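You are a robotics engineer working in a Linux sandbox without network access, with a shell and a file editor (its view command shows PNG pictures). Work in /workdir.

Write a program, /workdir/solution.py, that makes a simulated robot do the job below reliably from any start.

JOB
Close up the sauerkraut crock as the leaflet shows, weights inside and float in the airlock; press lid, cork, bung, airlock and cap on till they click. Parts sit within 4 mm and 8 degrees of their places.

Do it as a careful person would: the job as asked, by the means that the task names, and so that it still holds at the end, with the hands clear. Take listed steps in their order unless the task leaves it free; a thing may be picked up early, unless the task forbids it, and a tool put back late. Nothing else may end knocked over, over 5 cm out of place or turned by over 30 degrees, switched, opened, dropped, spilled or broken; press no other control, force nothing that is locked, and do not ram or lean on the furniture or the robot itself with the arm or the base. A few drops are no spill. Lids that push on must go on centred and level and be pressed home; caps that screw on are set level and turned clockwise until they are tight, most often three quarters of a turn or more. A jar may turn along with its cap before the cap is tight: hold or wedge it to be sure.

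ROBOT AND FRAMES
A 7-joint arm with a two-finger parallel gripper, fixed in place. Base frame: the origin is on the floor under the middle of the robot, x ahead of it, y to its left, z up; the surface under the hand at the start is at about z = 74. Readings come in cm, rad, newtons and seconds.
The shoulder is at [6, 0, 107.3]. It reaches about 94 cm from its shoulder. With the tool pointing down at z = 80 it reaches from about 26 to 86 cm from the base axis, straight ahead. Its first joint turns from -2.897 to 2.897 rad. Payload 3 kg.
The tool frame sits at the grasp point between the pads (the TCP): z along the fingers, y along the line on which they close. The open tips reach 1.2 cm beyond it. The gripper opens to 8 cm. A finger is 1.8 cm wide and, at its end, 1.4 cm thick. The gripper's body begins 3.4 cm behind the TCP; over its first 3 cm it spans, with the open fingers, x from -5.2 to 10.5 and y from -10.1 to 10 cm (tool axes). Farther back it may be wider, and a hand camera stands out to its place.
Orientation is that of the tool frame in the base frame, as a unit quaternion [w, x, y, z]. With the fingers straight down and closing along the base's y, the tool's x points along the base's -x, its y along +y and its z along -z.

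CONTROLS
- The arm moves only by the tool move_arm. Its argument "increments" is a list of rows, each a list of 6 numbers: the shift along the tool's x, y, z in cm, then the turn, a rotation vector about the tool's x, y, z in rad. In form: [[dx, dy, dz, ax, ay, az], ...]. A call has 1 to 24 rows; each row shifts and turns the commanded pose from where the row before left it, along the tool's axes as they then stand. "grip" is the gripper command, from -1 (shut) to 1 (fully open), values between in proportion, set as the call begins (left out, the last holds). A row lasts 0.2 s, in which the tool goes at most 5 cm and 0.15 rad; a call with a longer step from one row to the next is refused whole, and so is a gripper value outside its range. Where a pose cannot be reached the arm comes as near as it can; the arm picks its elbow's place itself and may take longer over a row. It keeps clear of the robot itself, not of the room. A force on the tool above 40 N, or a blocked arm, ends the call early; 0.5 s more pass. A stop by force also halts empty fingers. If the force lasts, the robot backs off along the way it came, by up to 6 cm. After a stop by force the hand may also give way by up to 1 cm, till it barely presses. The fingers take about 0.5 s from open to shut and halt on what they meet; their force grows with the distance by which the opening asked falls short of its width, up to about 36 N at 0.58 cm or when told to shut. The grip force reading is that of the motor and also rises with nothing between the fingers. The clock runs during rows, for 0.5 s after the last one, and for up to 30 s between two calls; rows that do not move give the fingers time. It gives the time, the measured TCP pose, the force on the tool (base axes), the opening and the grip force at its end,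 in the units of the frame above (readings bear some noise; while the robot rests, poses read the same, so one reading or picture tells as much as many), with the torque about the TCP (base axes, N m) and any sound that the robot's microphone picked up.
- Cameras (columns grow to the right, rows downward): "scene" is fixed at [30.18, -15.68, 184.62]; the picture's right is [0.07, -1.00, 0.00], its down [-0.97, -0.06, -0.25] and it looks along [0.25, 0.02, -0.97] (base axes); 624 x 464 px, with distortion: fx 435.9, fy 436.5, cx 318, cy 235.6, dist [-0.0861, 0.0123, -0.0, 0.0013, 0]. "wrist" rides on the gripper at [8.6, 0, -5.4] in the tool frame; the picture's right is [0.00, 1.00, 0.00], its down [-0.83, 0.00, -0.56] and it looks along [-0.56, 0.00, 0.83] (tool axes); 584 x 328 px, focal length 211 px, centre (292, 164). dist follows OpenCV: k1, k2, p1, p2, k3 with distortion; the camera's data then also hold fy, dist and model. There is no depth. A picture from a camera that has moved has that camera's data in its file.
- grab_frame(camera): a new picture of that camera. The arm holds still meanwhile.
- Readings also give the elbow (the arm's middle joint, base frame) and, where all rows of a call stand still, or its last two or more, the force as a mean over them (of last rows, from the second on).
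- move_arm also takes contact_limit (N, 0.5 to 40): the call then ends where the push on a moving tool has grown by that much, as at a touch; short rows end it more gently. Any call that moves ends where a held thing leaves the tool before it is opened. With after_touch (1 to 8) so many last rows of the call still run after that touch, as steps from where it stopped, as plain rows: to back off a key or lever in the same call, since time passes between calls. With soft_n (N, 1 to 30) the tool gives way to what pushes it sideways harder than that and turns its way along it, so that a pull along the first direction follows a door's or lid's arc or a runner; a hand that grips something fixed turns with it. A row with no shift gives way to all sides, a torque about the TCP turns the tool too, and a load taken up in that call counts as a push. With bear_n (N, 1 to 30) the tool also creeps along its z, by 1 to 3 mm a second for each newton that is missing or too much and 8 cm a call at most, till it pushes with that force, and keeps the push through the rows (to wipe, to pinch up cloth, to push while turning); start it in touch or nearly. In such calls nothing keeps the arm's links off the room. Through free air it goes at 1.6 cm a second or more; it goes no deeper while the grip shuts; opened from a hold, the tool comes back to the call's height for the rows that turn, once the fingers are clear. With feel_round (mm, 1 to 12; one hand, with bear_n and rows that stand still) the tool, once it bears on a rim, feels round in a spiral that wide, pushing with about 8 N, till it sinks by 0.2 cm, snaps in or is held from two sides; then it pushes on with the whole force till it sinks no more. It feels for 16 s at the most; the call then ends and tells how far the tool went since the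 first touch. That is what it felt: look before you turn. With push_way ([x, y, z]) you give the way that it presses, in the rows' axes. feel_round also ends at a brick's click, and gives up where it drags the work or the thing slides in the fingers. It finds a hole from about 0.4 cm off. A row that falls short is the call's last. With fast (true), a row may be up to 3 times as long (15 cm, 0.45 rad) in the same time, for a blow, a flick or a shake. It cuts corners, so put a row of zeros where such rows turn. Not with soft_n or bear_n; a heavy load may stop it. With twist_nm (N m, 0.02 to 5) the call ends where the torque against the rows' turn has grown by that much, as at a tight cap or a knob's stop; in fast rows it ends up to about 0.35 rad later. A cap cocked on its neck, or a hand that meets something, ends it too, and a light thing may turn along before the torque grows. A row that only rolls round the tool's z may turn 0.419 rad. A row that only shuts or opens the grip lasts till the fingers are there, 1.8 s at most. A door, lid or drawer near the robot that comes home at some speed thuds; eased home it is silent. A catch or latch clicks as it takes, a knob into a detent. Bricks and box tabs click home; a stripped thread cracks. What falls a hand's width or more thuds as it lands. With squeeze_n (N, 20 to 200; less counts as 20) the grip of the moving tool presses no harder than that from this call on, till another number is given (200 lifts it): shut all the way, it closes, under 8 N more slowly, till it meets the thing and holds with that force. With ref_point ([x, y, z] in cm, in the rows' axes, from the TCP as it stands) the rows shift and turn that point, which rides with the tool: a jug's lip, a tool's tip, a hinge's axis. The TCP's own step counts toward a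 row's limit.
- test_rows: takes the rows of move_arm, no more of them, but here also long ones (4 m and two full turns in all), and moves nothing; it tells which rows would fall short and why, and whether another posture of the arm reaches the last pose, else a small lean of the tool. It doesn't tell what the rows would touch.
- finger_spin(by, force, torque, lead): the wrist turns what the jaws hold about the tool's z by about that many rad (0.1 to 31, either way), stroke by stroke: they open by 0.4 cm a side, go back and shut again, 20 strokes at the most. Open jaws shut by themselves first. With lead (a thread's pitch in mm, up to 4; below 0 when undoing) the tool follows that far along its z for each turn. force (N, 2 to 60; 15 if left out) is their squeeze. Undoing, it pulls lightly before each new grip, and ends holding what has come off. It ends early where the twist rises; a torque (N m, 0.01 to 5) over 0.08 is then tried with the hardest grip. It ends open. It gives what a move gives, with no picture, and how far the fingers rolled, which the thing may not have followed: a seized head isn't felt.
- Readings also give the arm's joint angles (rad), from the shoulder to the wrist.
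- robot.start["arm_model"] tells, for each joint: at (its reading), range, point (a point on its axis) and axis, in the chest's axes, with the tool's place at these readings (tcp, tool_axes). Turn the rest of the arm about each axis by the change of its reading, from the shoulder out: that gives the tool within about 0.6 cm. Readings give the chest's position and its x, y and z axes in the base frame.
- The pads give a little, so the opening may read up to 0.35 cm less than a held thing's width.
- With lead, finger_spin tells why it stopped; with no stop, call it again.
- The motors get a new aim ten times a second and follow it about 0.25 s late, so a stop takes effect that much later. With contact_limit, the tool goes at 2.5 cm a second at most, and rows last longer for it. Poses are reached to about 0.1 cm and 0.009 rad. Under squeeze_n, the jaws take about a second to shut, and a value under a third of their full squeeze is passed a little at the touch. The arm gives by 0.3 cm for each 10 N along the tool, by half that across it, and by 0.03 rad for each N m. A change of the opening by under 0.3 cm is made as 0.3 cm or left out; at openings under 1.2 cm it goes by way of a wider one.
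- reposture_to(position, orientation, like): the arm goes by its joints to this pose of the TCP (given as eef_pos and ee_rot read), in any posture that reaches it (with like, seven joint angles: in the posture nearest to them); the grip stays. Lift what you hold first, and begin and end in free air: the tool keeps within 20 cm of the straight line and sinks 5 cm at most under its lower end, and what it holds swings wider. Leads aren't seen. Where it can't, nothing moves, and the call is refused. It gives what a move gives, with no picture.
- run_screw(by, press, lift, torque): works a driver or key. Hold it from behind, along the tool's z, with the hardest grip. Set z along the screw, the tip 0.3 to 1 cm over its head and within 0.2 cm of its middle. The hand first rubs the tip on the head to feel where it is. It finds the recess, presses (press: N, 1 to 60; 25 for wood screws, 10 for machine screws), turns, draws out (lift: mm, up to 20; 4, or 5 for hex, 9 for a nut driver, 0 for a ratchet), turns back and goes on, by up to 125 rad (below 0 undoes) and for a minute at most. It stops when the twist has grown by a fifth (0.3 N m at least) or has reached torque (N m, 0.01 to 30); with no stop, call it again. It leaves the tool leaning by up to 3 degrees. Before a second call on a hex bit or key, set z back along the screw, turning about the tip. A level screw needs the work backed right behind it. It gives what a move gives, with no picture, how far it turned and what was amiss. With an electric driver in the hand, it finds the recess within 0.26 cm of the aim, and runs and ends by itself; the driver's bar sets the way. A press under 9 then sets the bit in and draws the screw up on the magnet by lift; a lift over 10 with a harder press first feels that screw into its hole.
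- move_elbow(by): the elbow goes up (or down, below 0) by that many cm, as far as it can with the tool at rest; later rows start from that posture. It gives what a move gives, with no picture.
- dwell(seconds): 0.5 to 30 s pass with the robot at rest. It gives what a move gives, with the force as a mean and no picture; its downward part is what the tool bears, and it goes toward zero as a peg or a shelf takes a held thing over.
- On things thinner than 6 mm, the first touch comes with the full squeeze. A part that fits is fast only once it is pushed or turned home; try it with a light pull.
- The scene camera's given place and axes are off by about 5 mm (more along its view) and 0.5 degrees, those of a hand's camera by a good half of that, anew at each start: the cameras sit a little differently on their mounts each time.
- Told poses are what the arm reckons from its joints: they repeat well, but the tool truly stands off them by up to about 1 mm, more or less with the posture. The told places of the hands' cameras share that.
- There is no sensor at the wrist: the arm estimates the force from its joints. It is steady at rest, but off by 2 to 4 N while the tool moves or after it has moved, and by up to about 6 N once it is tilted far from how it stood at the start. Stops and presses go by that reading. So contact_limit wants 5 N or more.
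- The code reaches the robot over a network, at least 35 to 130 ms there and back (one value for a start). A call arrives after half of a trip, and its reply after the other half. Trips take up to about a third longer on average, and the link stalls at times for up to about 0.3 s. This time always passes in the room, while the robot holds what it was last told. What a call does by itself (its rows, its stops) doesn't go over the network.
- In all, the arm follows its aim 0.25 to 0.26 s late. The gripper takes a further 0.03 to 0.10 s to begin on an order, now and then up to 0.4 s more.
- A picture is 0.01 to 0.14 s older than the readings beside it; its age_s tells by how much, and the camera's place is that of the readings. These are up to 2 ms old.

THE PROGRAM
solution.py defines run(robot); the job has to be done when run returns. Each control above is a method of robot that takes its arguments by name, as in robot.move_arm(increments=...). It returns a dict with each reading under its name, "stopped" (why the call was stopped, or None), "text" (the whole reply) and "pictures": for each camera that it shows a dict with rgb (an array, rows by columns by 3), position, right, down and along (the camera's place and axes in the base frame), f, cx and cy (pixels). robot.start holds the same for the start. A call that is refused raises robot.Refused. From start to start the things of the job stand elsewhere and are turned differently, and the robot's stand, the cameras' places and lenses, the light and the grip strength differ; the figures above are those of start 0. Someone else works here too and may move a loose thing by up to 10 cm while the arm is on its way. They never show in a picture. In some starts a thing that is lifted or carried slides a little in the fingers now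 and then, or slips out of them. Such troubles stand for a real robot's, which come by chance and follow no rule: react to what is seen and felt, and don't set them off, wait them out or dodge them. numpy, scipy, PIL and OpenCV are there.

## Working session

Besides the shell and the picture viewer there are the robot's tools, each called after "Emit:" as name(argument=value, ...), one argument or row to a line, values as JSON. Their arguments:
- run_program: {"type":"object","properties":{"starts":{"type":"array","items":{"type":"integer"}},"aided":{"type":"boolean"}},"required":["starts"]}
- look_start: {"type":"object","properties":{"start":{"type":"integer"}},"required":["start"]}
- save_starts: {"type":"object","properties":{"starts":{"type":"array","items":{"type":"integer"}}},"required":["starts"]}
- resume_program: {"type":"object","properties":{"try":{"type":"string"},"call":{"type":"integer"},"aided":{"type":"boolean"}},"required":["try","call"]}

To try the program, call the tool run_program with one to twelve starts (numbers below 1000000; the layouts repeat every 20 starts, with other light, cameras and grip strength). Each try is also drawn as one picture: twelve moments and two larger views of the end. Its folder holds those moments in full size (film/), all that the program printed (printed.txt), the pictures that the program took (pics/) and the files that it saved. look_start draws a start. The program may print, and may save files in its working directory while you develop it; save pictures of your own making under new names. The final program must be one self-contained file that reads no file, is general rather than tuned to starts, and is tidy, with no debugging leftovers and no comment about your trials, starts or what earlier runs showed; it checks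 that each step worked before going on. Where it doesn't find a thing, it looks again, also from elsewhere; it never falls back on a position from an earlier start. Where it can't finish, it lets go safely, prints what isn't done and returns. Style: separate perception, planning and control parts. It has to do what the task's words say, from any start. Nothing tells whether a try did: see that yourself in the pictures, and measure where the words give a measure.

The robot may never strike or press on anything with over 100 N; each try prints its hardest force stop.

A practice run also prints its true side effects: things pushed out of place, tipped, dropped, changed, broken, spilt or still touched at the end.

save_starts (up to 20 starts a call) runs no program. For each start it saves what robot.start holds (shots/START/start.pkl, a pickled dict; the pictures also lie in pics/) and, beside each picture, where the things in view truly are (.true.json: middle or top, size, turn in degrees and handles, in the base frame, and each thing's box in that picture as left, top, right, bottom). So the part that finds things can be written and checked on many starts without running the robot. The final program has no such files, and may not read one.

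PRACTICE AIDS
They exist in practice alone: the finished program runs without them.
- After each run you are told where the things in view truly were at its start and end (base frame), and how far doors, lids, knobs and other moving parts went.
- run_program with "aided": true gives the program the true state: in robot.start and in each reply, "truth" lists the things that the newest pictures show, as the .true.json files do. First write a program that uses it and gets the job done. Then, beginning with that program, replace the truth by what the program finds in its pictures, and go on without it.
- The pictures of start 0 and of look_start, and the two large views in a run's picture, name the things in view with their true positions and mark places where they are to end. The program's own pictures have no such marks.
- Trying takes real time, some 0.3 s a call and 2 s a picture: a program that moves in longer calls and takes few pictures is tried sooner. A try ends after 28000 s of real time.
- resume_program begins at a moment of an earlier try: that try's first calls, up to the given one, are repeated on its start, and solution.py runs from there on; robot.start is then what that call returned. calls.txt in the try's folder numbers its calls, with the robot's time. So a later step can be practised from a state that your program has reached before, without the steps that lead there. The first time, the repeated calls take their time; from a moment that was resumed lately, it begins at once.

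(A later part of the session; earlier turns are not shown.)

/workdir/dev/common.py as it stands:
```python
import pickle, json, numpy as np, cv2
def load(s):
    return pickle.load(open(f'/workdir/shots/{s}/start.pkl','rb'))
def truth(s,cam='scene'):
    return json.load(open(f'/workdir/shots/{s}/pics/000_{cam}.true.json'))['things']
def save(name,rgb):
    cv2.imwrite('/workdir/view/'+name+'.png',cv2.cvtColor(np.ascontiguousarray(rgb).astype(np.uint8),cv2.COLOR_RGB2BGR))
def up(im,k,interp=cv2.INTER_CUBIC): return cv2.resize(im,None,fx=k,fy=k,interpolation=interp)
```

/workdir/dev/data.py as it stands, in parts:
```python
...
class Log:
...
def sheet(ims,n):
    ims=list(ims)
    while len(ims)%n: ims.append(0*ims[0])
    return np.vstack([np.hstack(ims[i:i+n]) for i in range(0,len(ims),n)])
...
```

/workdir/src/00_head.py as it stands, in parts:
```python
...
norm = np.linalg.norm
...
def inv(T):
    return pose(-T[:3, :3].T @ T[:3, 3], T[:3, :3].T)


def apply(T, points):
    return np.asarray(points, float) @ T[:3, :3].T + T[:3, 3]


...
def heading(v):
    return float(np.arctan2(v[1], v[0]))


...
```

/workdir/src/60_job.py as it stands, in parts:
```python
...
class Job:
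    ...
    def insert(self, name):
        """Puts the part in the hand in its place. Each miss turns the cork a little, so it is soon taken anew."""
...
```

Emit:
run_program(
  starts=[62,63,64,65,66,67,68,69,70,71,72,73],
  aided=true,
)

```text
start 62: the program ran to its end; ended at 556 s after 376 calls; force stops 0; side effects: none; picture: runs/033_start62/film.png
truly, at the start (base frame, cm): sauerkraut crock middle [56.5, -5.4, 80.0], turned 98.0 degrees; cabbage plate middle [49.0, -26.0, 76.1], turned -153.0 degrees; crock weight middle [69.5, -35.2, 75.6], turned -38.0 degrees; crock weight middle [75.5, -12.1, 75.6], turned 107.0 degrees; airlock float middle [75.0, 24.6, 75.5], turned 104.0 degrees; crock lid middle [60.8, 14.4, 75.8], turned -163.0 degrees; cork middle [62.4, 32.0, 74.9], turned -156.0 degrees; rubber bung middle [74.4, 9.3, 75.5], turned 70.0 degrees; airlock middle [57.3, 40.9, 75.8], turned -72.0 degrees; airlock cap middle [46.3, 18.9, 74.6], turned 32.0 degrees
truly, at the end (base frame, cm): sauerkraut crock middle [56.5, -5.4, 80.0], turned 98.0 degrees; crock lid middle [56.5, -5.4, 87.0], turned 179.0 degrees; cork middle [51.6, -5.3, 88.4], turned -120.0 degrees; rubber bung middle [56.5, -5.4, 88.8], turned 54.0 degrees; airlock middle [56.5, -5.4, 92.5], turned 34.0 degrees; airlock cap middle [56.5, -5.4, 96.3], turned 0.0 degrees
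The crock is closed.
calls 376 pics 63 clock 555.7

start 63: the program ran to its end; ended at 547 s after 390 calls; force stops 0; side effects: none; picture: runs/033_start63/film.png
truly, at the start (base frame, cm): sauerkraut crock middle [64.9, -4.7, 80.0], turned -103.0 degrees; cabbage plate middle [45.2, -16.3, 76.1], turned -35.0 degrees; crock weight middle [71.2, -40.2, 75.6], turned 173.0 degrees; crock weight middle [72.3, -27.9, 75.6], turned -82.0 degrees; airlock float middle [51.2, 9.8, 75.5], turned -71.0 degrees; crock lid middle [66.6, 14.5, 75.8], turned -98.0 degrees; cork middle [47.8, 20.2, 74.9], turned -163.0 degrees; rubber bung middle [88.5, 20.1, 75.5], turned -149.0 degrees; airlock middle [55.6, 31.9, 75.8], turned -16.0 degrees; airlock cap middle [74.1, 42.1, 74.6], turned -132.0 degrees; airlock stand middle [72.0, 31.0, 75.3], turned -90.0 degrees
truly, at the end (base frame, cm): sauerkraut crock middle [64.9, -4.7, 80.0], turned -103.0 degrees; airlock float middle [65.0, -4.6, 94.1], turned -91.0 degrees; crock lid middle [64.9, -4.7, 87.0], turned -120.0 degrees; cork middle [62.5, -9.0, 88.4], turned -121.0 degrees; rubber bung middle [64.9, -4.7, 88.8], turned 105.0 degrees; airlock middle [64.9, -4.7, 92.5], turned 64.0 degrees; airlock cap middle [64.9, -4.7, 96.3], turned -167.0 degrees; leaflet middle [90.9, -23.1, 87.3], turned -84.0 degrees
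The airlock: it slipped out of the fingers.
The crock is closed.
calls 390 pics 67 clock 546.9

start 64: the program ran to its end; ended at 575 s after 412 calls; force stops 0; side effects: none; picture: runs/033_start64/film.png
truly, at the start (base frame, cm): sauerkraut crock middle [53.4, 1.2, 80.0], turned 7.0 degrees; cabbage plate middle [53.7, -17.5, 76.1], turned -118.0 degrees; crock weight middle [65.8, -36.9, 75.6], turned 174.0 degrees; crock weight middle [74.1, -11.7, 75.6], turned -114.0 degrees; airlock float middle [76.1, 9.6, 75.5], turned -93.0 degrees; crock lid middle [63.9, 27.1, 75.8], turned -89.0 degrees; cork middle [67.8, 9.8, 74.9], turned 23.0 degrees; rubber bung middle [44.0, 40.8, 75.5], turned -19.0 degrees; airlock middle [42.9, 15.2, 75.8], turned -178.0 degrees; airlock cap middle [59.0, 48.4, 74.6], turned -179.0 degrees
truly, at the end (base frame, cm): sauerkraut crock middle [53.4, 1.2, 80.0], turned 7.0 degrees; crock lid middle [53.4, 1.2, 87.0], turned -119.0 degrees; cork middle [51.0, -3.1, 88.4], turned -118.0 degrees; airlock cap middle [53.4, 1.2, 96.3], turned 137.0 degrees
The crock is closed.
calls 412 pics 68 clock 575.0

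start 65: the program ran to its end; ended at 564 s after 402 calls; force stops 0; side effects: none; picture: runs/033_start65/film.png
truly, at the start (base frame, cm): sauerkraut crock middle [56.2, -3.6, 80.0], turned -90.0 degrees; cabbage plate middle [51.9, -26.6, 76.1], turned 76.0 degrees; crock weight middle [60.0, -43.1, 75.6], turned -152.0 degrees; crock weight middle [70.8, -17.9, 75.6], turned 84.0 degrees; airlock float middle [63.4, 32.2, 75.5], turned 156.0 degrees; crock lid middle [59.9, 17.6, 75.8], turned -92.0 degrees; cork middle [45.9, 37.3, 74.9], turned 175.0 degrees; rubber bung middle [46.4, 21.2, 75.5], turned 66.0 degrees; airlock middle [74.9, 3.5, 75.8], turned 26.0 degrees; airlock cap middle [72.6, 46.6, 74.6], turned 28.0 degrees
truly, at the end (base frame, cm): crock lid middle [56.2, -3.6, 87.0], turned -120.0 degrees; cork middle [53.8, -7.8, 88.4], turned -74.0 degrees; airlock cap middle [56.2, -3.6, 96.3], turned -17.0 degrees
The crock is closed.
calls 402 pics 75 clock 563.7

start 66: the program ran to its end; ended at 561 s after 400 calls; force stops 0; side effects: none; picture: runs/033_start66/film.png
truly, at the start (base frame, cm): sauerkraut crock middle [55.4, 39.1, 80.0], turned -40.0 degrees; cabbage plate middle [62.5, 13.1, 76.1], turned -29.0 degrees; crock weight middle [90.0, 11.3, 75.6], turned -128.0 degrees; crock weight middle [83.3, 28.7, 75.6], turned -97.0 degrees; airlock float middle [47.7, 53.4, 75.5], turned -53.0 degrees; crock lid middle [11.1, 55.8, 75.8], turned -88.0 degrees; cork middle [46.7, 59.3, 74.9], turned 74.0 degrees; rubber bung middle [30.6, 47.5, 75.5], turned -21.0 degrees; airlock middle [38.8, 56.4, 75.8], turned 74.0 degrees; airlock cap middle [31.7, 65.7,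 74.6], turned 34.0 degrees
truly, at the end (base frame, cm): crock lid middle [55.4, 39.1, 87.0], turned -134.0 degrees; cork middle [52.0, 35.6, 88.4], turned -180.0 degrees; airlock cap middle [55.4, 39.1, 96.3], turned 7.0 degrees; leaflet middle [89.5, 52.0, 87.3], turned -39.0 degrees
The crock is closed.
calls 400 pics 68 clock 561.2

start 67: the program ran to its end; ended at 569 s after 390 calls; force stops 0; side effects: none; picture: runs/033_start67/film.png
truly, at the start (base frame, cm): sauerkraut crock middle [70.4, 10.7, 80.0], turned 89.0 degrees; cabbage plate middle [47.9, -11.6, 76.1], turned 96.0 degrees; crock weight middle [56.9, -34.8, 75.6], turned -61.0 degrees; crock weight middle [72.5, -14.8, 75.6], turned -129.0 degrees; airlock float middle [53.5, 43.4, 75.5], turned -61.0 degrees; crock lid middle [44.6, 22.0, 75.8], turned 102.0 degrees; cork middle [49.5, 0.7, 74.9], turned -46.0 degrees; rubber bung middle [63.7, 38.1, 75.5], turned -122.0 degrees; airlock middle [74.3, 42.6, 78.0], turned 84.0 degrees; airlock cap middle [74.7, 24.2, 74.6], turned 113.0 degrees
truly, at the end (base frame, cm): sauerkraut crock middle [70.4, 10.7, 80.0], turned 89.0 degrees; airlock float middle [70.5, 10.6, 94.1], turned -94.0 degrees; crock lid middle [70.4, 10.7, 87.0], turned 120.0 degrees; cork middle [68.0, 14.9, 88.4], turned 163.0 degrees; rubber bung middle [70.4, 10.7, 88.8], turned -151.0 degrees; airlock middle [70.4, 10.7, 92.5], turned 54.0 degrees; airlock cap middle [70.4, 10.7, 96.3], turned 127.0 degrees; leaflet middle [92.3, -20.4, 87.3], turned -91.0 degrees
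The float: it has moved.
The crock is closed.
calls 390 pics 69 clock 569.0

start 68: the program ran to its end; ended at 580 s after 395 calls; force stops 0; side effects: none; picture: runs/033_start68/film.png
truly, at the start (base frame, cm): sauerkraut crock middle [71.2, -8.3, 80.0], turned 11.0 degrees; cabbage plate middle [67.9, -33.1, 76.1], turned 156.0 degrees; crock weight middle [54.0, -53.1, 75.6], turned -14.0 degrees; crock weight middle [48.7, -15.4, 75.6], turned 96.0 degrees; airlock float middle [58.9, -7.4, 75.5], turned 76.0 degrees; crock lid middle [65.9, 11.5, 75.8], turned -99.0 degrees; cork middle [56.4, 28.8, 74.9], turned -1.0 degrees; rubber bung middle [35.7, 15.9, 75.5], turned -165.0 degrees; airlock middle [49.1, 16.1, 75.8], turned 20.0 degrees; airlock cap middle [40.6, 0.8, 74.6], turned 42.0 degrees
truly, at the end (base frame, cm): sauerkraut crock middle [71.2, -8.4, 80.0], turned 11.0 degrees; crock lid middle [71.2, -8.4, 87.0], turned -120.0 degrees; cork middle [68.8, -12.6, 88.4], turned -148.0 degrees; airlock cap middle [71.2, -8.4, 96.3], turned 40.0 degrees; leaflet middle [93.0, -33.1, 87.3], turned -86.0 degrees
The plate: it slipped out of the fingers.
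The plate: it slipped out of the fingers.
The crock is closed.
calls 395 pics 68 clock 579.7

start 69: the program ran to its end; ended at 532 s after 373 calls; force stops 0; side effects: none; picture: runs/033_start69/film.png
truly, at the start (base frame, cm): sauerkraut crock middle [59.9, -6.8, 80.0], turned -99.0 degrees; cabbage plate middle [52.9, -29.0, 76.1], turned -98.0 degrees; crock weight middle [67.5, -50.5, 75.6], turned 115.0 degrees; crock weight middle [71.6, -25.8, 75.6], turned -169.0 degrees; airlock float middle [75.2, -4.9, 75.5], turned 116.0 degrees; crock lid middle [55.4, 16.5, 75.8], turned -47.0 degrees; cork middle [70.7, 18.7, 74.9], turned -55.0 degrees; rubber bung middle [84.1, 17.2, 75.5], turned -38.0 degrees; airlock middle [42.2, 35.6, 75.8], turned 146.0 degrees; airlock cap middle [75.6, 10.0, 74.6], turned -124.0 degrees
truly, at the end (base frame, cm): sauerkraut crock middle [59.9, -6.8, 80.0], turned -99.0 degrees; crock lid middle [59.9, -6.8, 87.0], turned -119.0 degrees; cork middle [57.5, -11.1, 88.4], turned -73.0 degrees; airlock cap middle [59.9, -6.8, 96.3], turned -139.0 degrees; leaflet middle [91.0, -18.2, 87.3], turned -87.0 degrees
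The crock is closed.
calls 373 pics 65 clock 531.5

start 70: the program ran to its end; ended at 579 s after 395 calls; force stops 0; side effects: none; picture: runs/033_start70/film.png
truly, at the start (base frame, cm): sauerkraut crock middle [58.9, 30.4, 80.0], turned 96.0 degrees; cabbage plate middle [71.0, 11.7, 76.1], turned -45.0 degrees; crock weight middle [83.3, 4.9, 75.6], turned -130.0 degrees; crock weight middle [82.3, 25.7, 75.6], turned -37.0 degrees; airlock float middle [49.3, 66.8, 75.5], turned 149.0 degrees; crock lid middle [66.3, 54.2, 75.8], turned 150.0 degrees; cork middle [34.8, 46.1, 74.9], turned 93.0 degrees; rubber bung middle [36.9, 56.7, 75.5], turned 23.0 degrees; airlock middle [44.6, 39.0, 75.8], turned -132.0 degrees; airlock cap middle [41.0, 63.2, 74.6], turned -47.0 degrees
truly, at the end (base frame, cm): sauerkraut crock middle [58.9, 30.4, 80.0], turned 96.0 degrees; crock lid middle [58.9, 30.4, 87.0], turned 150.0 degrees; cork middle [54.6, 32.8, 88.4], turned 147.0 degrees; airlock cap middle [58.9, 30.4, 96.3], turned -76.0 degrees; airlock stand middle [49.2, 45.8, 75.3], turned -70.0 degrees
The crock is closed.
calls 395 pics 68 clock 579.2

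start 71: the program ran to its end; ended at 623 s after 410 calls; force stops 1, the hardest at 40 N; side effects: none; picture: runs/033_start71/film.png
truly, at the start (base frame, cm): sauerkraut crock middle [67.5, -2.7, 80.0], turned 4.0 degrees; cabbage plate middle [46.8, -24.8, 76.1], turned -46.0 degrees; crock weight middle [71.6, -45.0, 75.6], turned 143.0 degrees; crock weight middle [73.3, -22.4, 75.6], turned 43.0 degrees; airlock float middle [60.6, 8.9, 75.5], turned -63.0 degrees; crock lid middle [74.8, 18.9, 75.8], turned -24.0 degrees; cork middle [46.8, 8.9, 74.9], turned 62.0 degrees; rubber bung middle [67.1, 50.6, 75.5], turned 57.0 degrees; airlock middle [89.3, 26.1, 75.8], turned 0.0 degrees; airlock cap middle [52.6, 27.4, 74.6], turned -75.0 degrees; airlock stand middle [72.0, 36.0, 75.3], turned -90.0 degrees
truly, at the end (base frame, cm): sauerkraut crock middle [67.5, -2.7, 80.0], turned 4.0 degrees; crock lid middle [67.5, -2.7, 87.0], turned -118.0 degrees; cork middle [65.2, -7.0, 88.4], turned -167.0 degrees; airlock cap middle [67.5, -2.7, 96.3], turned -103.0 degrees; leaflet middle [93.8, -16.0, 87.3], turned -87.0 degrees
The crock is closed.
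calls 410 pics 68 clock 623.2

start 72: the program ran to its end; ended at 700 s after 477 calls; force stops 0; side effects: none; picture: runs/033_start72/film.png
truly, at the start (base frame, cm): sauerkraut crock middle [58.2, 7.2, 80.0], turned 87.0 degrees; cabbage plate middle [55.8, -12.6, 76.1], turned -134.0 degrees; crock weight middle [70.0, -27.8, 75.6], turned -1.0 degrees; crock weight middle [72.3, -2.1, 75.6], turned -95.0 degrees; airlock float middle [84.2, 11.1, 75.5], turned -142.0 degrees; crock lid middle [47.5, 31.1, 75.8], turned -100.0 degrees; cork middle [53.5, 47.1, 74.9], turned 3.0 degrees; rubber bung middle [58.6, 45.6, 75.5], turned -108.0 degrees; airlock middle [64.6, 20.3, 75.8], turned 77.0 degrees; airlock cap middle [91.1, 23.2, 74.6], turned 39.0 degrees
truly, at the end (base frame, cm): sauerkraut crock middle [58.2, 7.2, 80.0], turned 87.0 degrees; crock lid middle [58.2, 7.2, 87.0], turned -135.0 degrees; cork middle [54.7, 3.7, 88.4], turned -119.0 degrees; airlock middle [58.2, 7.2, 92.5], turned 117.0 degrees; airlock cap middle [58.2, 7.2, 96.3], turned -96.0 degrees; airlock stand middle [72.0, 41.0, 75.3], turned -90.0 degrees
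The cork: it doesn't go in.
The crock is closed.
calls 477 pics 76 clock 700.1

start 73: the program ran to its end; ended at 540 s after 391 calls; force stops 0; side effects: none; picture: runs/033_start73/film.png
truly, at the start (base frame, cm): sauerkraut crock middle [65.3, -2.4, 80.0], turned -93.0 degrees; cabbage plate middle [64.5, -22.1, 76.1], turned 82.0 degrees; crock weight middle [65.4, -41.5, 75.6], turned -104.0 degrees; crock weight middle [79.9, 22.6, 75.6], turned -112.0 degrees; airlock float middle [56.9, 20.1, 75.5], turned -106.0 degrees; crock lid middle [42.6, 17.6, 75.8], turned -61.0 degrees; cork middle [58.9, 11.6, 74.9], turned -103.0 degrees; rubber bung middle [70.5, 19.1, 75.5], turned -25.0 degrees; airlock middle [72.2, 47.2, 75.8], turned -162.0 degrees; airlock cap middle [47.8, 36.9, 74.6], turned 136.0 degrees
truly, at the end (base frame, cm): sauerkraut crock middle [65.3, -2.4, 80.0], turned -93.0 degrees; crock lid middle [65.3, -2.4, 87.0], turned -121.0 degrees; cork middle [62.8, -6.6, 88.4], turned -80.0 degrees; rubber bung middle [65.3, -2.4, 88.8], turned -40.0 degrees; airlock middle [65.3, -2.4, 92.5], turned 54.0 degrees; airlock cap middle [65.3, -2.4, 96.3], turned 90.0 degrees; leaflet middle [94.1, -20.3, 87.3], turned -97.0 degrees
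The second weight: it has moved.
The crock is closed.
calls 391 pics 71 clock 539.5
```

```bash
cd /workdir/dev && python chk.py 033; grep -n -B6 -A3 -i "stop" ../runs/033_start71/trace.txt | grep -v contact_limit | cut -c1-200 | head -40
```

```text
033 s62 ok  al0 bg0 ck0 cp0 fl0 lid0 pl0 w1-1 w2-0 dyaw 0.0 snaps 5 pecks ai5 thumb 1 park 0
033 s63 ok  al0 bg0 ck0 cp0 fl1 lid0 pl0 w1-2 w21 dyaw 0.0 snaps 5 pecks  thumb 1 park 0
033 s64 ok  al0 bg0 ck0 cp0 fl1 lid0 pl1 w1-1 w22 dyaw 0.0 snaps 5 pecks  thumb 1 park 2
033 s65 ok  al0 bg0 ck-1 cp0 fl0 lid0 pl1 w1-0 w2-1 dyaw 1.0 snaps 5 pecks  thumb 1 park 0
033 s66 ok  al0 bg0 ck-0 cp0 fl0 lid0 pl1 w1-1 w21 dyaw 0.0 snaps 5 pecks  thumb 1 park 1
033 s67 ok  al0 bg0 ck-1 cp0 fl1 lid0 pl1 w1-1 w2-0 dyaw 0.0 snaps 5 pecks ai2 thumb 1 park 0
033 s68 ok  al0 bg0 ck-1 cp0 fl1 lid0 pl2 w1-1 w2-0 dyaw 0.0 snaps 5 pecks  thumb 1 park 0
033 s69 ok  al0 bg0 ck0 cp0 fl1 lid0 pl1 w1-0 w21 dyaw 0.0 snaps 5 pecks ai2 thumb 1 park 0
033 s70 ok  al0 bg0 ck0 cp0 fl1 lid0 pl1 w1-0 w2-0 dyaw 0.0 snaps 5 pecks  thumb 1 park 1
033 s71 ok  al0 bg0 ck-0 cp0 fl1 lid0 pl1 w1-1 w2-1 dyaw -1.0 snaps 5 pecks  thumb 1 park 1
033 s72 ok  al0 bg0 ck0 cp0 fl1 lid0 pl0 w11 w2-0 dyaw -1.0 snaps 5 pecks co4,1 thumb 1 park 2
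033 s73 ok  al0 bg0 ck-0 cp0 fl1 lid0 pl1 w11 w2-1 dyaw -2.0 snaps 5 pecks  thumb 1 park 0
76-  58   88.3     > feel_for_hole plate
77-  59   89.7       . move 3  p [67.51 -2.68 89.51] F [-0.  0.  0.] w 1.74  
79-  60   94.7       < note_touch (0s) [ 0.05 -0.01  4.1 ] rim 5.60 True
80-  60   94.7     > send_home plate
84-  63  103.6   < insert plate (1s) None left -0.01
85-  63  103.6   > let_go plate
86-  64  104.5     . move 1 {'grip': -0.34} p [67.47 -2.69 83.64] F [-1.  0. -0.] w 2.64  
--
133-  93  140.1     > feel_for_hole first weight
134-  94  141.8       . move 4  p [64.9  -1.3  89.21] F [-1.  0. -0.] w 1.17  
136-  95  146.9       < note_touch (0s) [0.01 0.   3.53] rim 5.10 True
137-  95  146.9     > send_home first weight
141-  98  155.0   < insert first weight (1s) None left 0.10
142-  98  155.0   > let_go first weight
143-  99  155.9     . move 1 {'grip': -0.48} p [64.93 -1.23 83.93] F [-2. -0.  0.] w 2.07  
--
190- 129  191.6     < line_up second weight (1s) 0.0 left 6.06
191- 129  191.6     > feel_for_hole second weight
192- 130  193.4       . move 4  p [70.3  -4.17 88.95] F [-1. -0. -1.] w 1.17  
194- 131  198.4       < note_touch (0s) [0.01 0.08 3.6 ] rim 5.10 True
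195- 131  198.4     > send_home second weight
198- 133  205.4   < insert second weight (1s) None left 0.36
199- 133  205.4   > let_go second weight
200- 134  206.4     . move 1 {'grip': -0.48} p [70.26 -4.21 83.94] F [-2.  0.  1.] w 2.07  
--
249- 163  250.3       < follow_load (0s) True held [-0.15 -0.02  3.21] at [67.47 -2.69 88.47] err [-0.03  0.01 -0.13] tilt 0.1/0 yaw -119/-119.0 sup 0.64
250- 163  250.3       < locate crock (0s) True at [67.5  -2.72 79.87] err [-0.   -0.02 -0.13] tilt 0.0/0 yaw 61/4.0 sup [0.79] n [109]
251- 163  250.3     < line_up lid (1s) -3.141592653589793 left 1.60
252- 163  250.3     > feel_for_hole lid
253- 164  251.4       . move 1 {'grip': -1.0, 'squeeze_n': 200} p [67.35 -2.76 89.88] F [-0. -0.  0.] w 4.38  
254- 165  252.6       . move 3  p [67.36 -2.77 89.36] F [-1. -0.  0.] w 4.38  
256- 166  256.4       < note_touch (0s) [ 0.   -0.01  0.17] rim 0.80 True
257- 166  256.4     > send_home lid
258: 167  258.0       . move 10 {'bear_n': 30} p [67.4  -2.78 88.25] F [-0.  0.  2.] w 4.38 STOP in row 6: the force on the tool passed its l ['heard: snap']
259- 167  258.0   < insert lid (1s) None left -0.03
260- 167  258.0   > let_go lid
261- 168  259.0     . move 1 {'grip': 0.32} p [67.41 -2.76 88.18] F [-0.  0.  2.] w 5.28  
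--
312- 201  303.6       < follow_load (0s) True held [-2.01 -0.01  1.82] at [65.12 -6.97 90.14] err [-0.08  0.03  0.14] tilt 0.1/1 yaw 16/-166.0 sup 0.27
313- 201  303.6       < locate crock (0s) True at [67.55 -2.69 79.95] err [ 0.05  0.01 -0.05] tilt 0.0/0 yaw -119/4.0 sup [0.73] n [315]
```

```bash
cd /workdir/dev && cat chk.py; sed -n 1,45p tail.py
```

```text
"""Per run: last true offset of each part from its place (mm: lateral/vertical, tilt), snaps, pecks."""
import sys,glob,pickle,re,os
import numpy as np
N={'cabbage plate':('pl',82.5,0),'crock weight':('w',82.5,3.12),'crock lid':('lid',87.0,0),'cork':('ck',88.4,4.9),'rubber bung':('bg',88.8,0),'airlock':('al',92.5,0),'airlock float':('fl',94.1,0),'airlock cap':('cp',96.3,0)}
for p in sys.argv[1:]:
  for path in sorted(glob.glob(f'/workdir/runs/{p}*'),key=lambda s:(s[:17],int(s.split('start')[-1]))):
    if not os.path.exists(path+'/log.pkl'): continue
    L=pickle.load(open(path+'/log.pkl','rb')); tr=open(path+'/trace.txt').read(); last={}; crock=None
    for d in L['pics']:
        for t in d['truth']:
            if t['name']=='sauerkraut crock': crock=np.array(t['centre'])
        ws=[]
        for t in d['truth']:
            if t['name'] in N and crock is not None:
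                k,z,r=N[t['name']]; c=np.array(t['centre']); e=(np.hypot(*(c-crock)[:2])-r,c[2]-z,t['tilt'],t['yaw'])
                if k=='w':
                    if abs(e[1])<1: ws.append(e)
                else: last[k]=e
        if len(ws)==2: last['w1'],last['w2']=ws
    bad=[k for k,e in last.items() if abs(e[0])>.35 or abs(e[1])>.25 or e[2]>4]
    s=' '.join(f'{k}{10*e[0]:.0f}'+(f'/{10*e[1]:.0f}' if abs(e[1])>.05 else '')+(f't{e[2]}' if e[2]>1 else '') for k,e in sorted(last.items()))
    dy=((last['w1'][3]-last['w2'][3])%360-180) if 'w1' in last else None
    pk={}
    for m in re.finditer(r'> feel_for_hole ([a-z ]+)\n(.*?)(?=> send_home|< insert|> line_up|!!)',tr,re.S): pk.setdefault(m[1].split()[-1][:2],[]).append(m[2].count('note_touch'))
    print(path[14:].replace('_start',' s'),'BAD' if bad else 'ok',bad or '',s,'dyaw',dy,'snaps',tr.count('heard: snap'),'pecks',' '.join(k+','.join(map(str,v)) for k,v in pk.items() if v!=[1]*len(v)),'thumb',tr.count('> thumb_press'),'park',tr.count('> park'))


# ---------------- dev tail
import pickle, time, traceback
np.set_printoptions(precision=2, suppress=True, linewidth=200)
_NAMES={'sauerkraut crock':'crock','cabbage plate':'plate','crock weight':'weight','airlock float':'float','crock lid':'lid','cork':'cork','rubber bung':'bung','airlock':'airlock','airlock cap':'cap','airlock stand':'stand','leaflet':'leaflet'}
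_T=[]; _P=[]; _S={'depth':0,'n':0,'clock':0,'truth':[], 'job':None}
def _t(*a): _T.append(f"{_S['n']:4d} {_S['clock']:6.1f} "+'  '*_S['depth']+' '.join(str(x) for x in a))
class _Spy:
    def __init__(s,r): s.r=r; s.start=r.start; s.Refused=r.Refused
    def __getattr__(s,name):
        f=getattr(s.r,name)
        def call(**kw):
            _S['n']+=1
            try: o=f(**kw)
            except s.r.Refused as e: _t('REFUSED',name,e); raise
            if name=='grab_frame':
                _S['truth']=o.get('truth') or []
                return o
            _S['clock']=o['clock']
            extra=[l for l in o['text'].split('\n') if l and not l.startswith(('clock','eef_pos','ee_rot','ft_','gripper_','joint','elbow','chest'))]
            k={a:round(b,2) for a,b in kw.items() if a not in('increments','position','orientation','like','push_way')}
            if name!='dwell': _t('.',name[:4],len(kw.get('increments',[])),k or '','p',np.array(o['eef_pos']),'F',np.round(o['ft_force'],0),'w',o['gripper_width'],'STOP '+str(o['stopped'])[8:52] if o['stopped'] else '',[e[:150] for e in extra if 'picture' not in e and not e.startswith(('stopped','mean force','stops so'))] or '')
            return o
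        return call
def _err(th):
    kind=th.kind.split()[-1]
    c=[t for t in _S['truth'] if _NAMES.get(t['name'])==kind]
    mid=apply(th.pose,SHAPES[kind].middle)
    if not c: return f'at {mid}'
    t=min(c,key=lambda t:norm(mid-t['centre']))
    return f"at {mid} err {mid-t['centre']} tilt {np.degrees(angle_between(th.pose[:3,2],Z)):.1f}/{t['tilt']} yaw {np.degrees(heading(th.pose[:3,0])):.0f}/{t['yaw']}"
def _wrap(cls,name,after=None):
    f=getattr(cls,name)
    def g(self,*a,**k):
        if cls is Job: _t('>',name,*[x for x in a if isinstance(x,str)])
        _S['depth']+=1; t0=time.process_time()
        try: r=f(self,*a,**k)
        except Exception as e: _t('!!',type(e).__name__,e); raise
        finally: _S['depth']-=1
        if after: _t('<',name,*[x for x in a[:1] if isinstance(x,str)],f'({time.process_time()-t0:.0f}s)',after(self,r,*a))
        return r
    setattr(cls,name,g)
def _look(f):
    def g(self):
```

View /workdir/runs/033_start68/film.png

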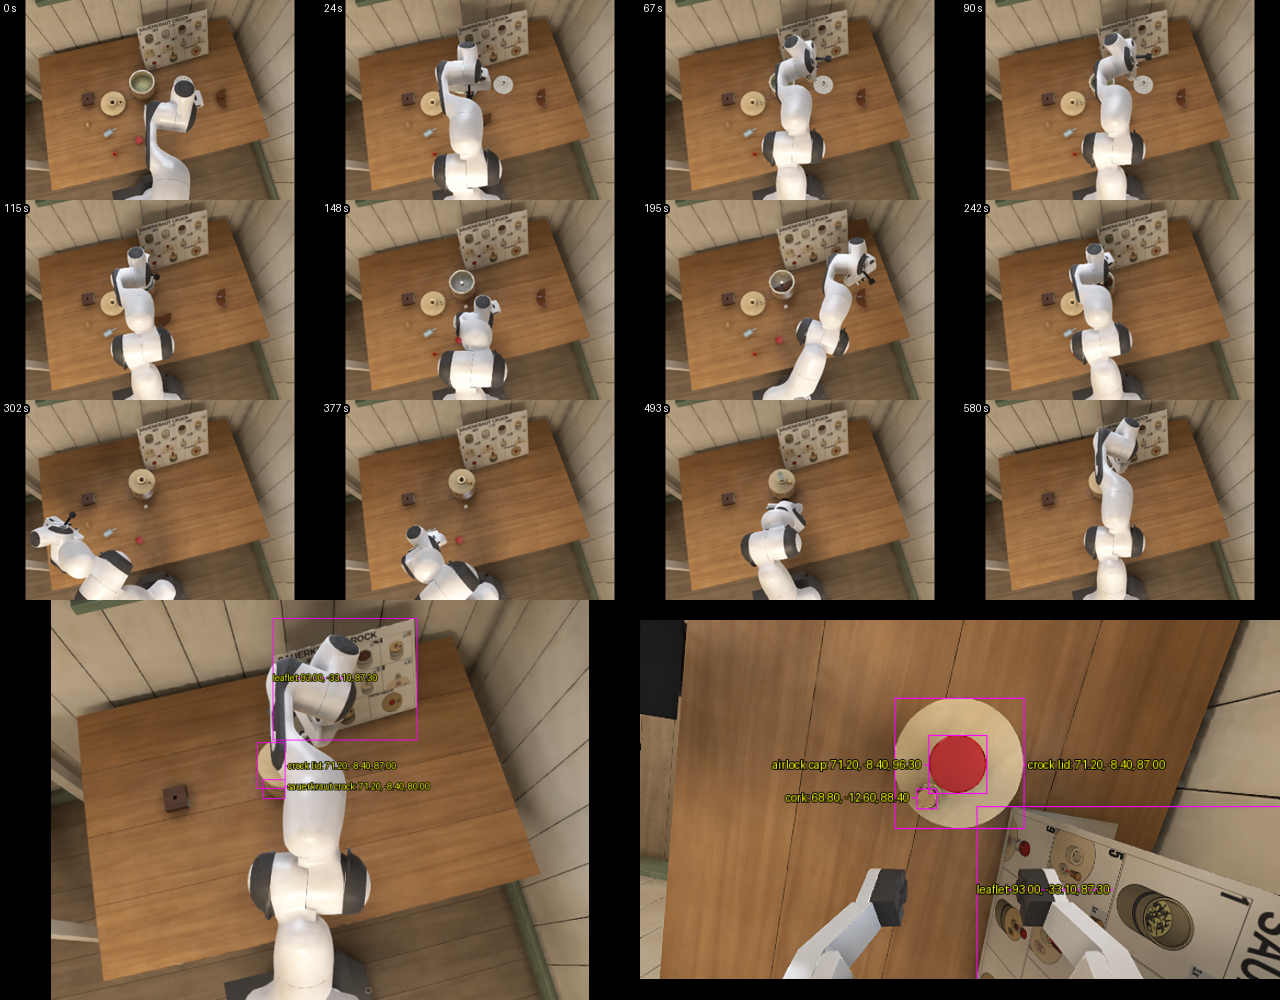

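```bash
cd /workdir/dev && ls -t ../view | head -40; cat > v.py <<'E'
import sys,re; sys.path.insert(0,'/workdir/dev')
from data import *
best=[]
for p in sorted(glob.glob('/workdir/runs/03[23]_start*')):
    L=Log(p)
    for i,d in enumerate(L.pics):
        if 'leaflet' not in d['things']: continue
        T=d['things']['leaflet'][1]
        C=apply(T,np.array([[5.45,26.5,21],[5.45,26.5,-21],[-9.65,0,-21],[-9.65,0,21]]))
        eye=d['tool']@L.cam.mount
        loc=apply(inv(eye),C)
        if (loc[:,2]<3).any(): continue
        uv=loc[:,:2]/loc[:,2:]*211+(292,164)
        if (uv<0).any() or (uv>(584,328)).any(): continue
        best.append((cv2.contourArea(uv.astype(np.float32)),p,i,uv))
best.sort(key=lambda b:-b[0])
ims=[]
for a,p,i,uv in best[:2]:
    print(a,p,i)
    M=cv2.getPerspectiveTransform(uv.astype(np.float32),np.float32([[0,0],[840,0],[840,610],[0,610]]))
    ims.append(cv2.warpPerspective(Log(p).pics[i]['rgb'],M,(840,610),flags=cv2.INTER_CUBIC))
save('t',sheet(ims,2))
E
python v.py
```

```text
t.png
t2.png
grid2.png
leaf0.png
grid4.png
grid3.png
grid1.png
grid0.png
34046.36497115338 /workdir/runs/032_start48 58
32976.42265870041 /workdir/runs/032_start48 57
```

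View /workdir/view/t.png

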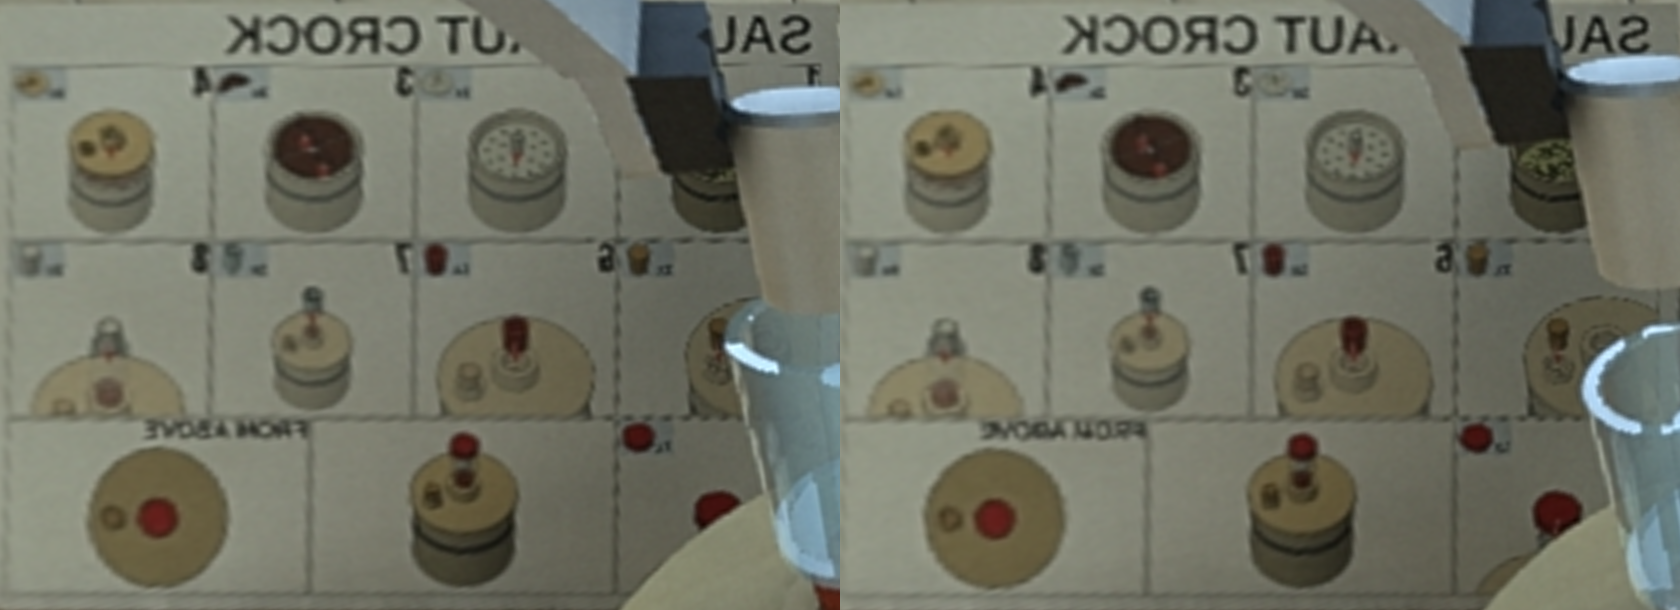

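View /workdir/view/leaf0.png

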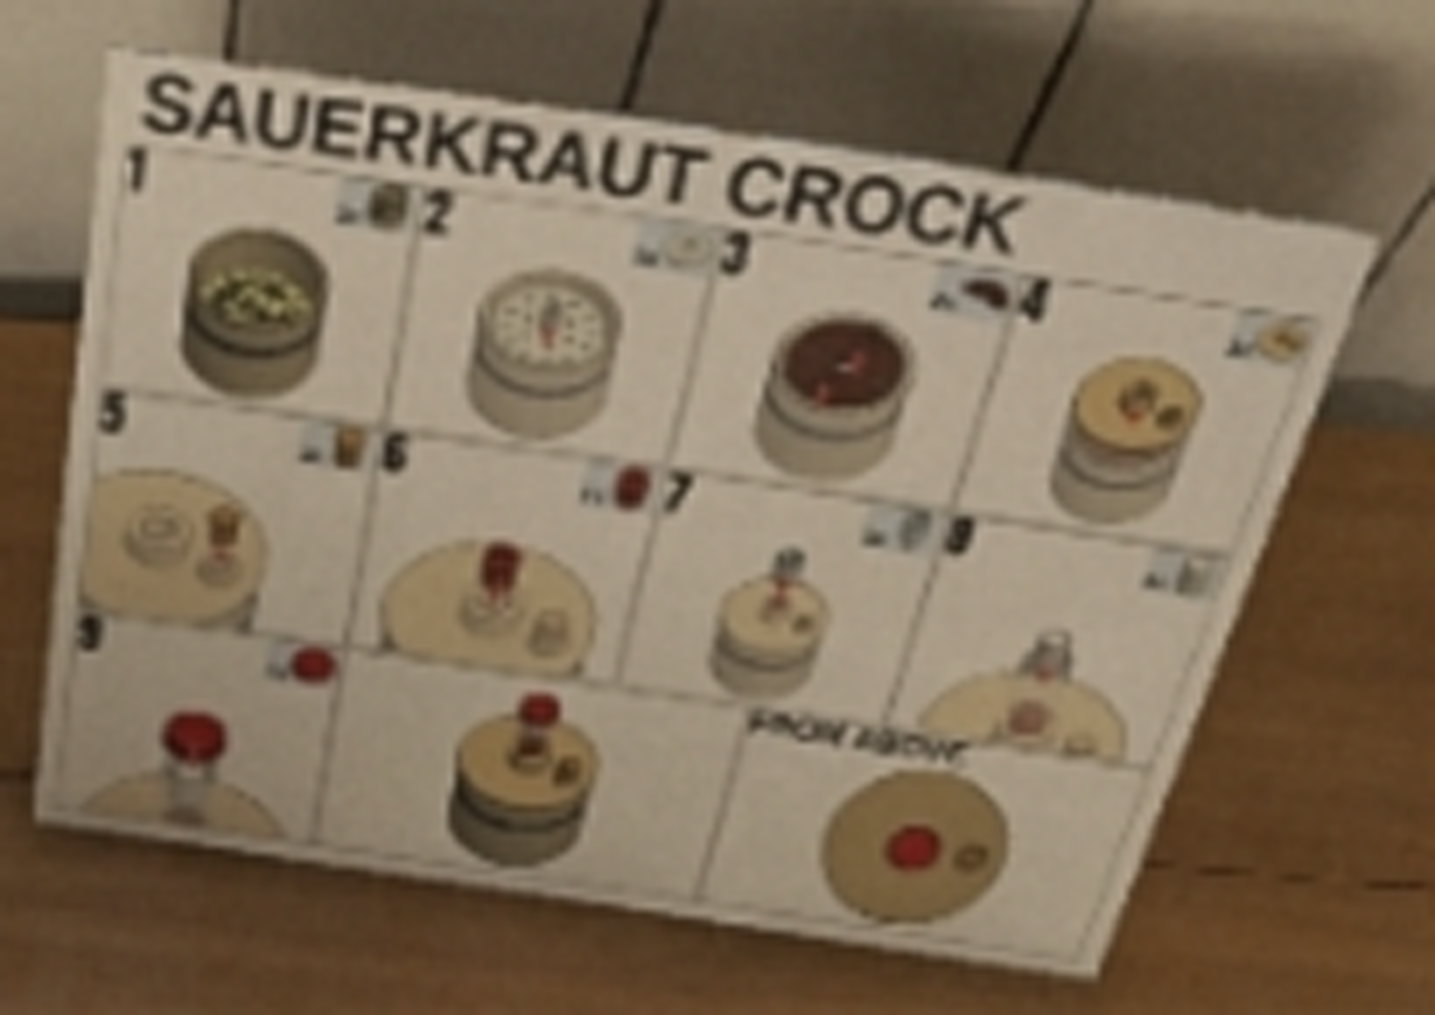

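```bash
cd /workdir/dev && cat ../src/40_kin.py | sed -n 1,88p; cat > yaw.py <<'E'
import sys,re; sys.path.insert(0,'/workdir/dev')
from data import *
seen=set()
for p in sorted(glob.glob('/workdir/runs/03[23]_start*')):
    s=int(p.split('start')[-1])%20
    if s in seen: continue
    seen.add(s); L=Log(p)
    i=[k for k,d in enumerate(L.pics) if d['fitted']==['plate','first weight','second weight']][0]
    j=[k for k,d in enumerate(L.pics) if 'lid' in d['fitted']][0]
    a,b=(L.pics[k]['things']['crock'][1] for k in (i,j)); out=a[:3,3]-[6,0,0]
    f=lambda T:(np.degrees(heading(T[:3,0])-heading(out))+180)%360-180
    print(s,'r %.0f'%norm(out[:2]),'seam %.0f lid %.0f'%(f(a),f(b)))
E
python yaw.py
```

```text
# ======================================================================================
# Planning
# ======================================================================================


def turns(axis, angles):
    """Rotation matrices about one axis for many angles."""
    K = np.cross(np.eye(3), axis)
    return np.eye(3) + np.sin(angles)[:, None, None] * K + (1 - np.cos(angles))[:, None, None] * (K @ K)


class Kinematics:
    """Forward and inverse kinematics, for many postures at a time."""

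    def __init__(self, start):
        model = start["arm_model"]
        chest = pose(start["chest position"], np.array(start["chest axes"]).T)
        self.home = np.array(model["at"])
        self.low, self.high = np.array(model["range"]).T
        self.points = apply(chest, model["point"])
        self.axes = unit(np.array(model["axis"]) @ chest[:3, :3].T)
        self.tool = chest @ pose(model["tcp"], Rotation.from_matrix(np.array(model["tool_axes"]).T).as_matrix())
        self.shoulder = self.points[0]

    def forward(self, q):
        """Tool poses, and a point on and the direction of each joint's axis."""
        R, t = np.tile(np.eye(3), (len(q), 1, 1)), np.zeros((len(q), 3))
        points, axes = [], []
        for j in range(7):
            points.append(R @ self.points[j] + t)
            axes.append(R @ self.axes[j])
            R = R @ turns(self.axes[j], q[:, j] - self.home[j])
            t = points[-1] - R @ self.points[j]
        T = np.tile(np.eye(4), (len(q), 1, 1))
        T[:, :3, :3], T[:, :3, 3] = R, t
        return T @ self.tool, np.stack(points, 1), np.stack(axes, 1)

    def balls(self, q):
        """The middles of the balls of FOREARM and WRIST for each posture."""
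        tools, points, axes = self.forward(q)
        forearm = points[:, 4, None] + FOREARM[:, :1] * axes[:, 4, None] + FOREARM[:, 1:2] * axes[:, 5, None]
        wrist = tools[:, None, :3, 3] + WRIST[:, :1] * tools[:, None, :3, 2] + WRIST[:, 1:2] * tools[:, None, :3, 1]
        return np.concatenate([forearm, wrist], axis=1)

    def seeds(self, poses):
        """Rough elbow-up postures for the poses."""
        wrist = poses[:, :3, 3] - 21 * poses[:, :3, 2] - self.shoulder
        q, out = np.zeros((len(poses), 7)), norm(wrist[:, :2], axis=1)
        q[:, 0] = np.arctan2(wrist[:, 1], wrist[:, 0])
        q[:, 1], q[:, 3] = np.interp(out, (30, 78), (-0.3, 1.1)), np.interp(out, (30, 78), (2.7, 0.9))
        straight, _, axes = self.forward(q)
        frame = np.stack([np.cross(axes[:, 5], axes[:, 4]), axes[:, 5], axes[:, 4]], axis=2)
        left = frame.transpose(0, 2, 1) @ poses[:, :3, :3] @ straight[:, :3, :3].transpose(0, 2, 1) @ frame
        q[:, 4] = np.arctan2(left[:, 1, 2], left[:, 0, 2] + 0.3)
        q[:, 5] = np.arccos(np.clip(left[:, 2, 2], -1, 1))
        middle = (self.low[6] + self.high[6]) / 2
        both = np.arctan2(left[:, 1, 0] - left[:, 0, 1], left[:, 0, 0] + left[:, 1, 1])
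        q[:, 6] = middle + wrap(both - q[:, 4] - middle)
        return np.clip(q, self.low + 0.1, self.high - 0.1)

    def inverse(self, poses, q=None, rounds=36):
        """Postures for the poses, with the elbow up and away from the limits, and their strain, which is
        infinite for those that don't arrive."""
        poses = np.asarray(poses)
        q = self.seeds(poses) if q is None else np.array(np.broadcast_to(q, (len(poses), 7)))
        for k in range(rounds + 1):
            T, points, axes = self.forward(q)
            turn = Rotation.from_matrix(poses[:, :3, :3] @ T[:, :3, :3].transpose(0, 2, 1)).as_rotvec()
            error = np.c_[(poses[:, :3, 3] - T[:, :3, 3]) / 30, turn]
            if k == rounds:
                return q, np.where(norm(error, axis=1) < 2e-3, self.strain(q), np.inf)
            J = np.concatenate([np.cross(axes, T[:, None, :3, 3] - points) / 30, axes], axis=2)
            solver = J @ np.linalg.inv(J.transpose(0, 2, 1) @ J + 2e-3 * np.eye(6))
            wish = np.maximum(self.low + 0.4 - q, 0) - np.maximum(q - self.high + 0.4, 0)
            wish[:, 2] -= 0.5 * q[:, 2]
            wish *= 0.6 * (k < rounds - 12)
            step = wish + np.einsum("nij,nj->ni", solver, error - np.einsum("nij,ni->nj", J, wish))
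            step *= np.minimum(1, 0.3 / (np.abs(step).max(axis=1, keepdims=True) + 1e-9))
            q = np.clip(q + step, self.low + 0.06, self.high - 0.06)

    def strain(self, q):
        """How awkward postures are: near a limit, with a straight elbow or wrist, or the elbow aside."""
        room = np.minimum(q - self.low, self.high - q)
        return (np.sum((np.maximum(0.45 - room, 0) / 0.3) ** 2, axis=-1)
                + (np.maximum(0.95 - q[..., 3], 0) / 0.25) ** 2 + 0.5 * q[..., 2] ** 2
                + (np.maximum(0.35 - np.abs(q[..., 5]), 0) / 0.25) ** 2)


8 r 66 seam 113 lid -112
11 r 62 seam 63 lid -117
12 r 53 seam -98 lid -143
13 r 59 seam -74 lid -119
14 r 79 seam 172 lid -173
15 r 65 seam 10 lid 161
16 r 60 seam 85 lid -110
17 r 54 seam -74 lid -119
18 r 59 seam -130 lid -115
19 r 63 seam -78 lid -107
0 r 41 seam 2 lid -134
1 r 67 seam -113 lid 112
2 r 51 seam 110 lid -175
3 r 59 seam -56 lid -116
4 r 47 seam -151 lid -121
5 r 50 seam -116 lid -117
6 r 63 seam -173 lid -173
7 r 65 seam -25 lid 110
9 r 54 seam -172 lid -113
10 r 61 seam -135 lid 120
```

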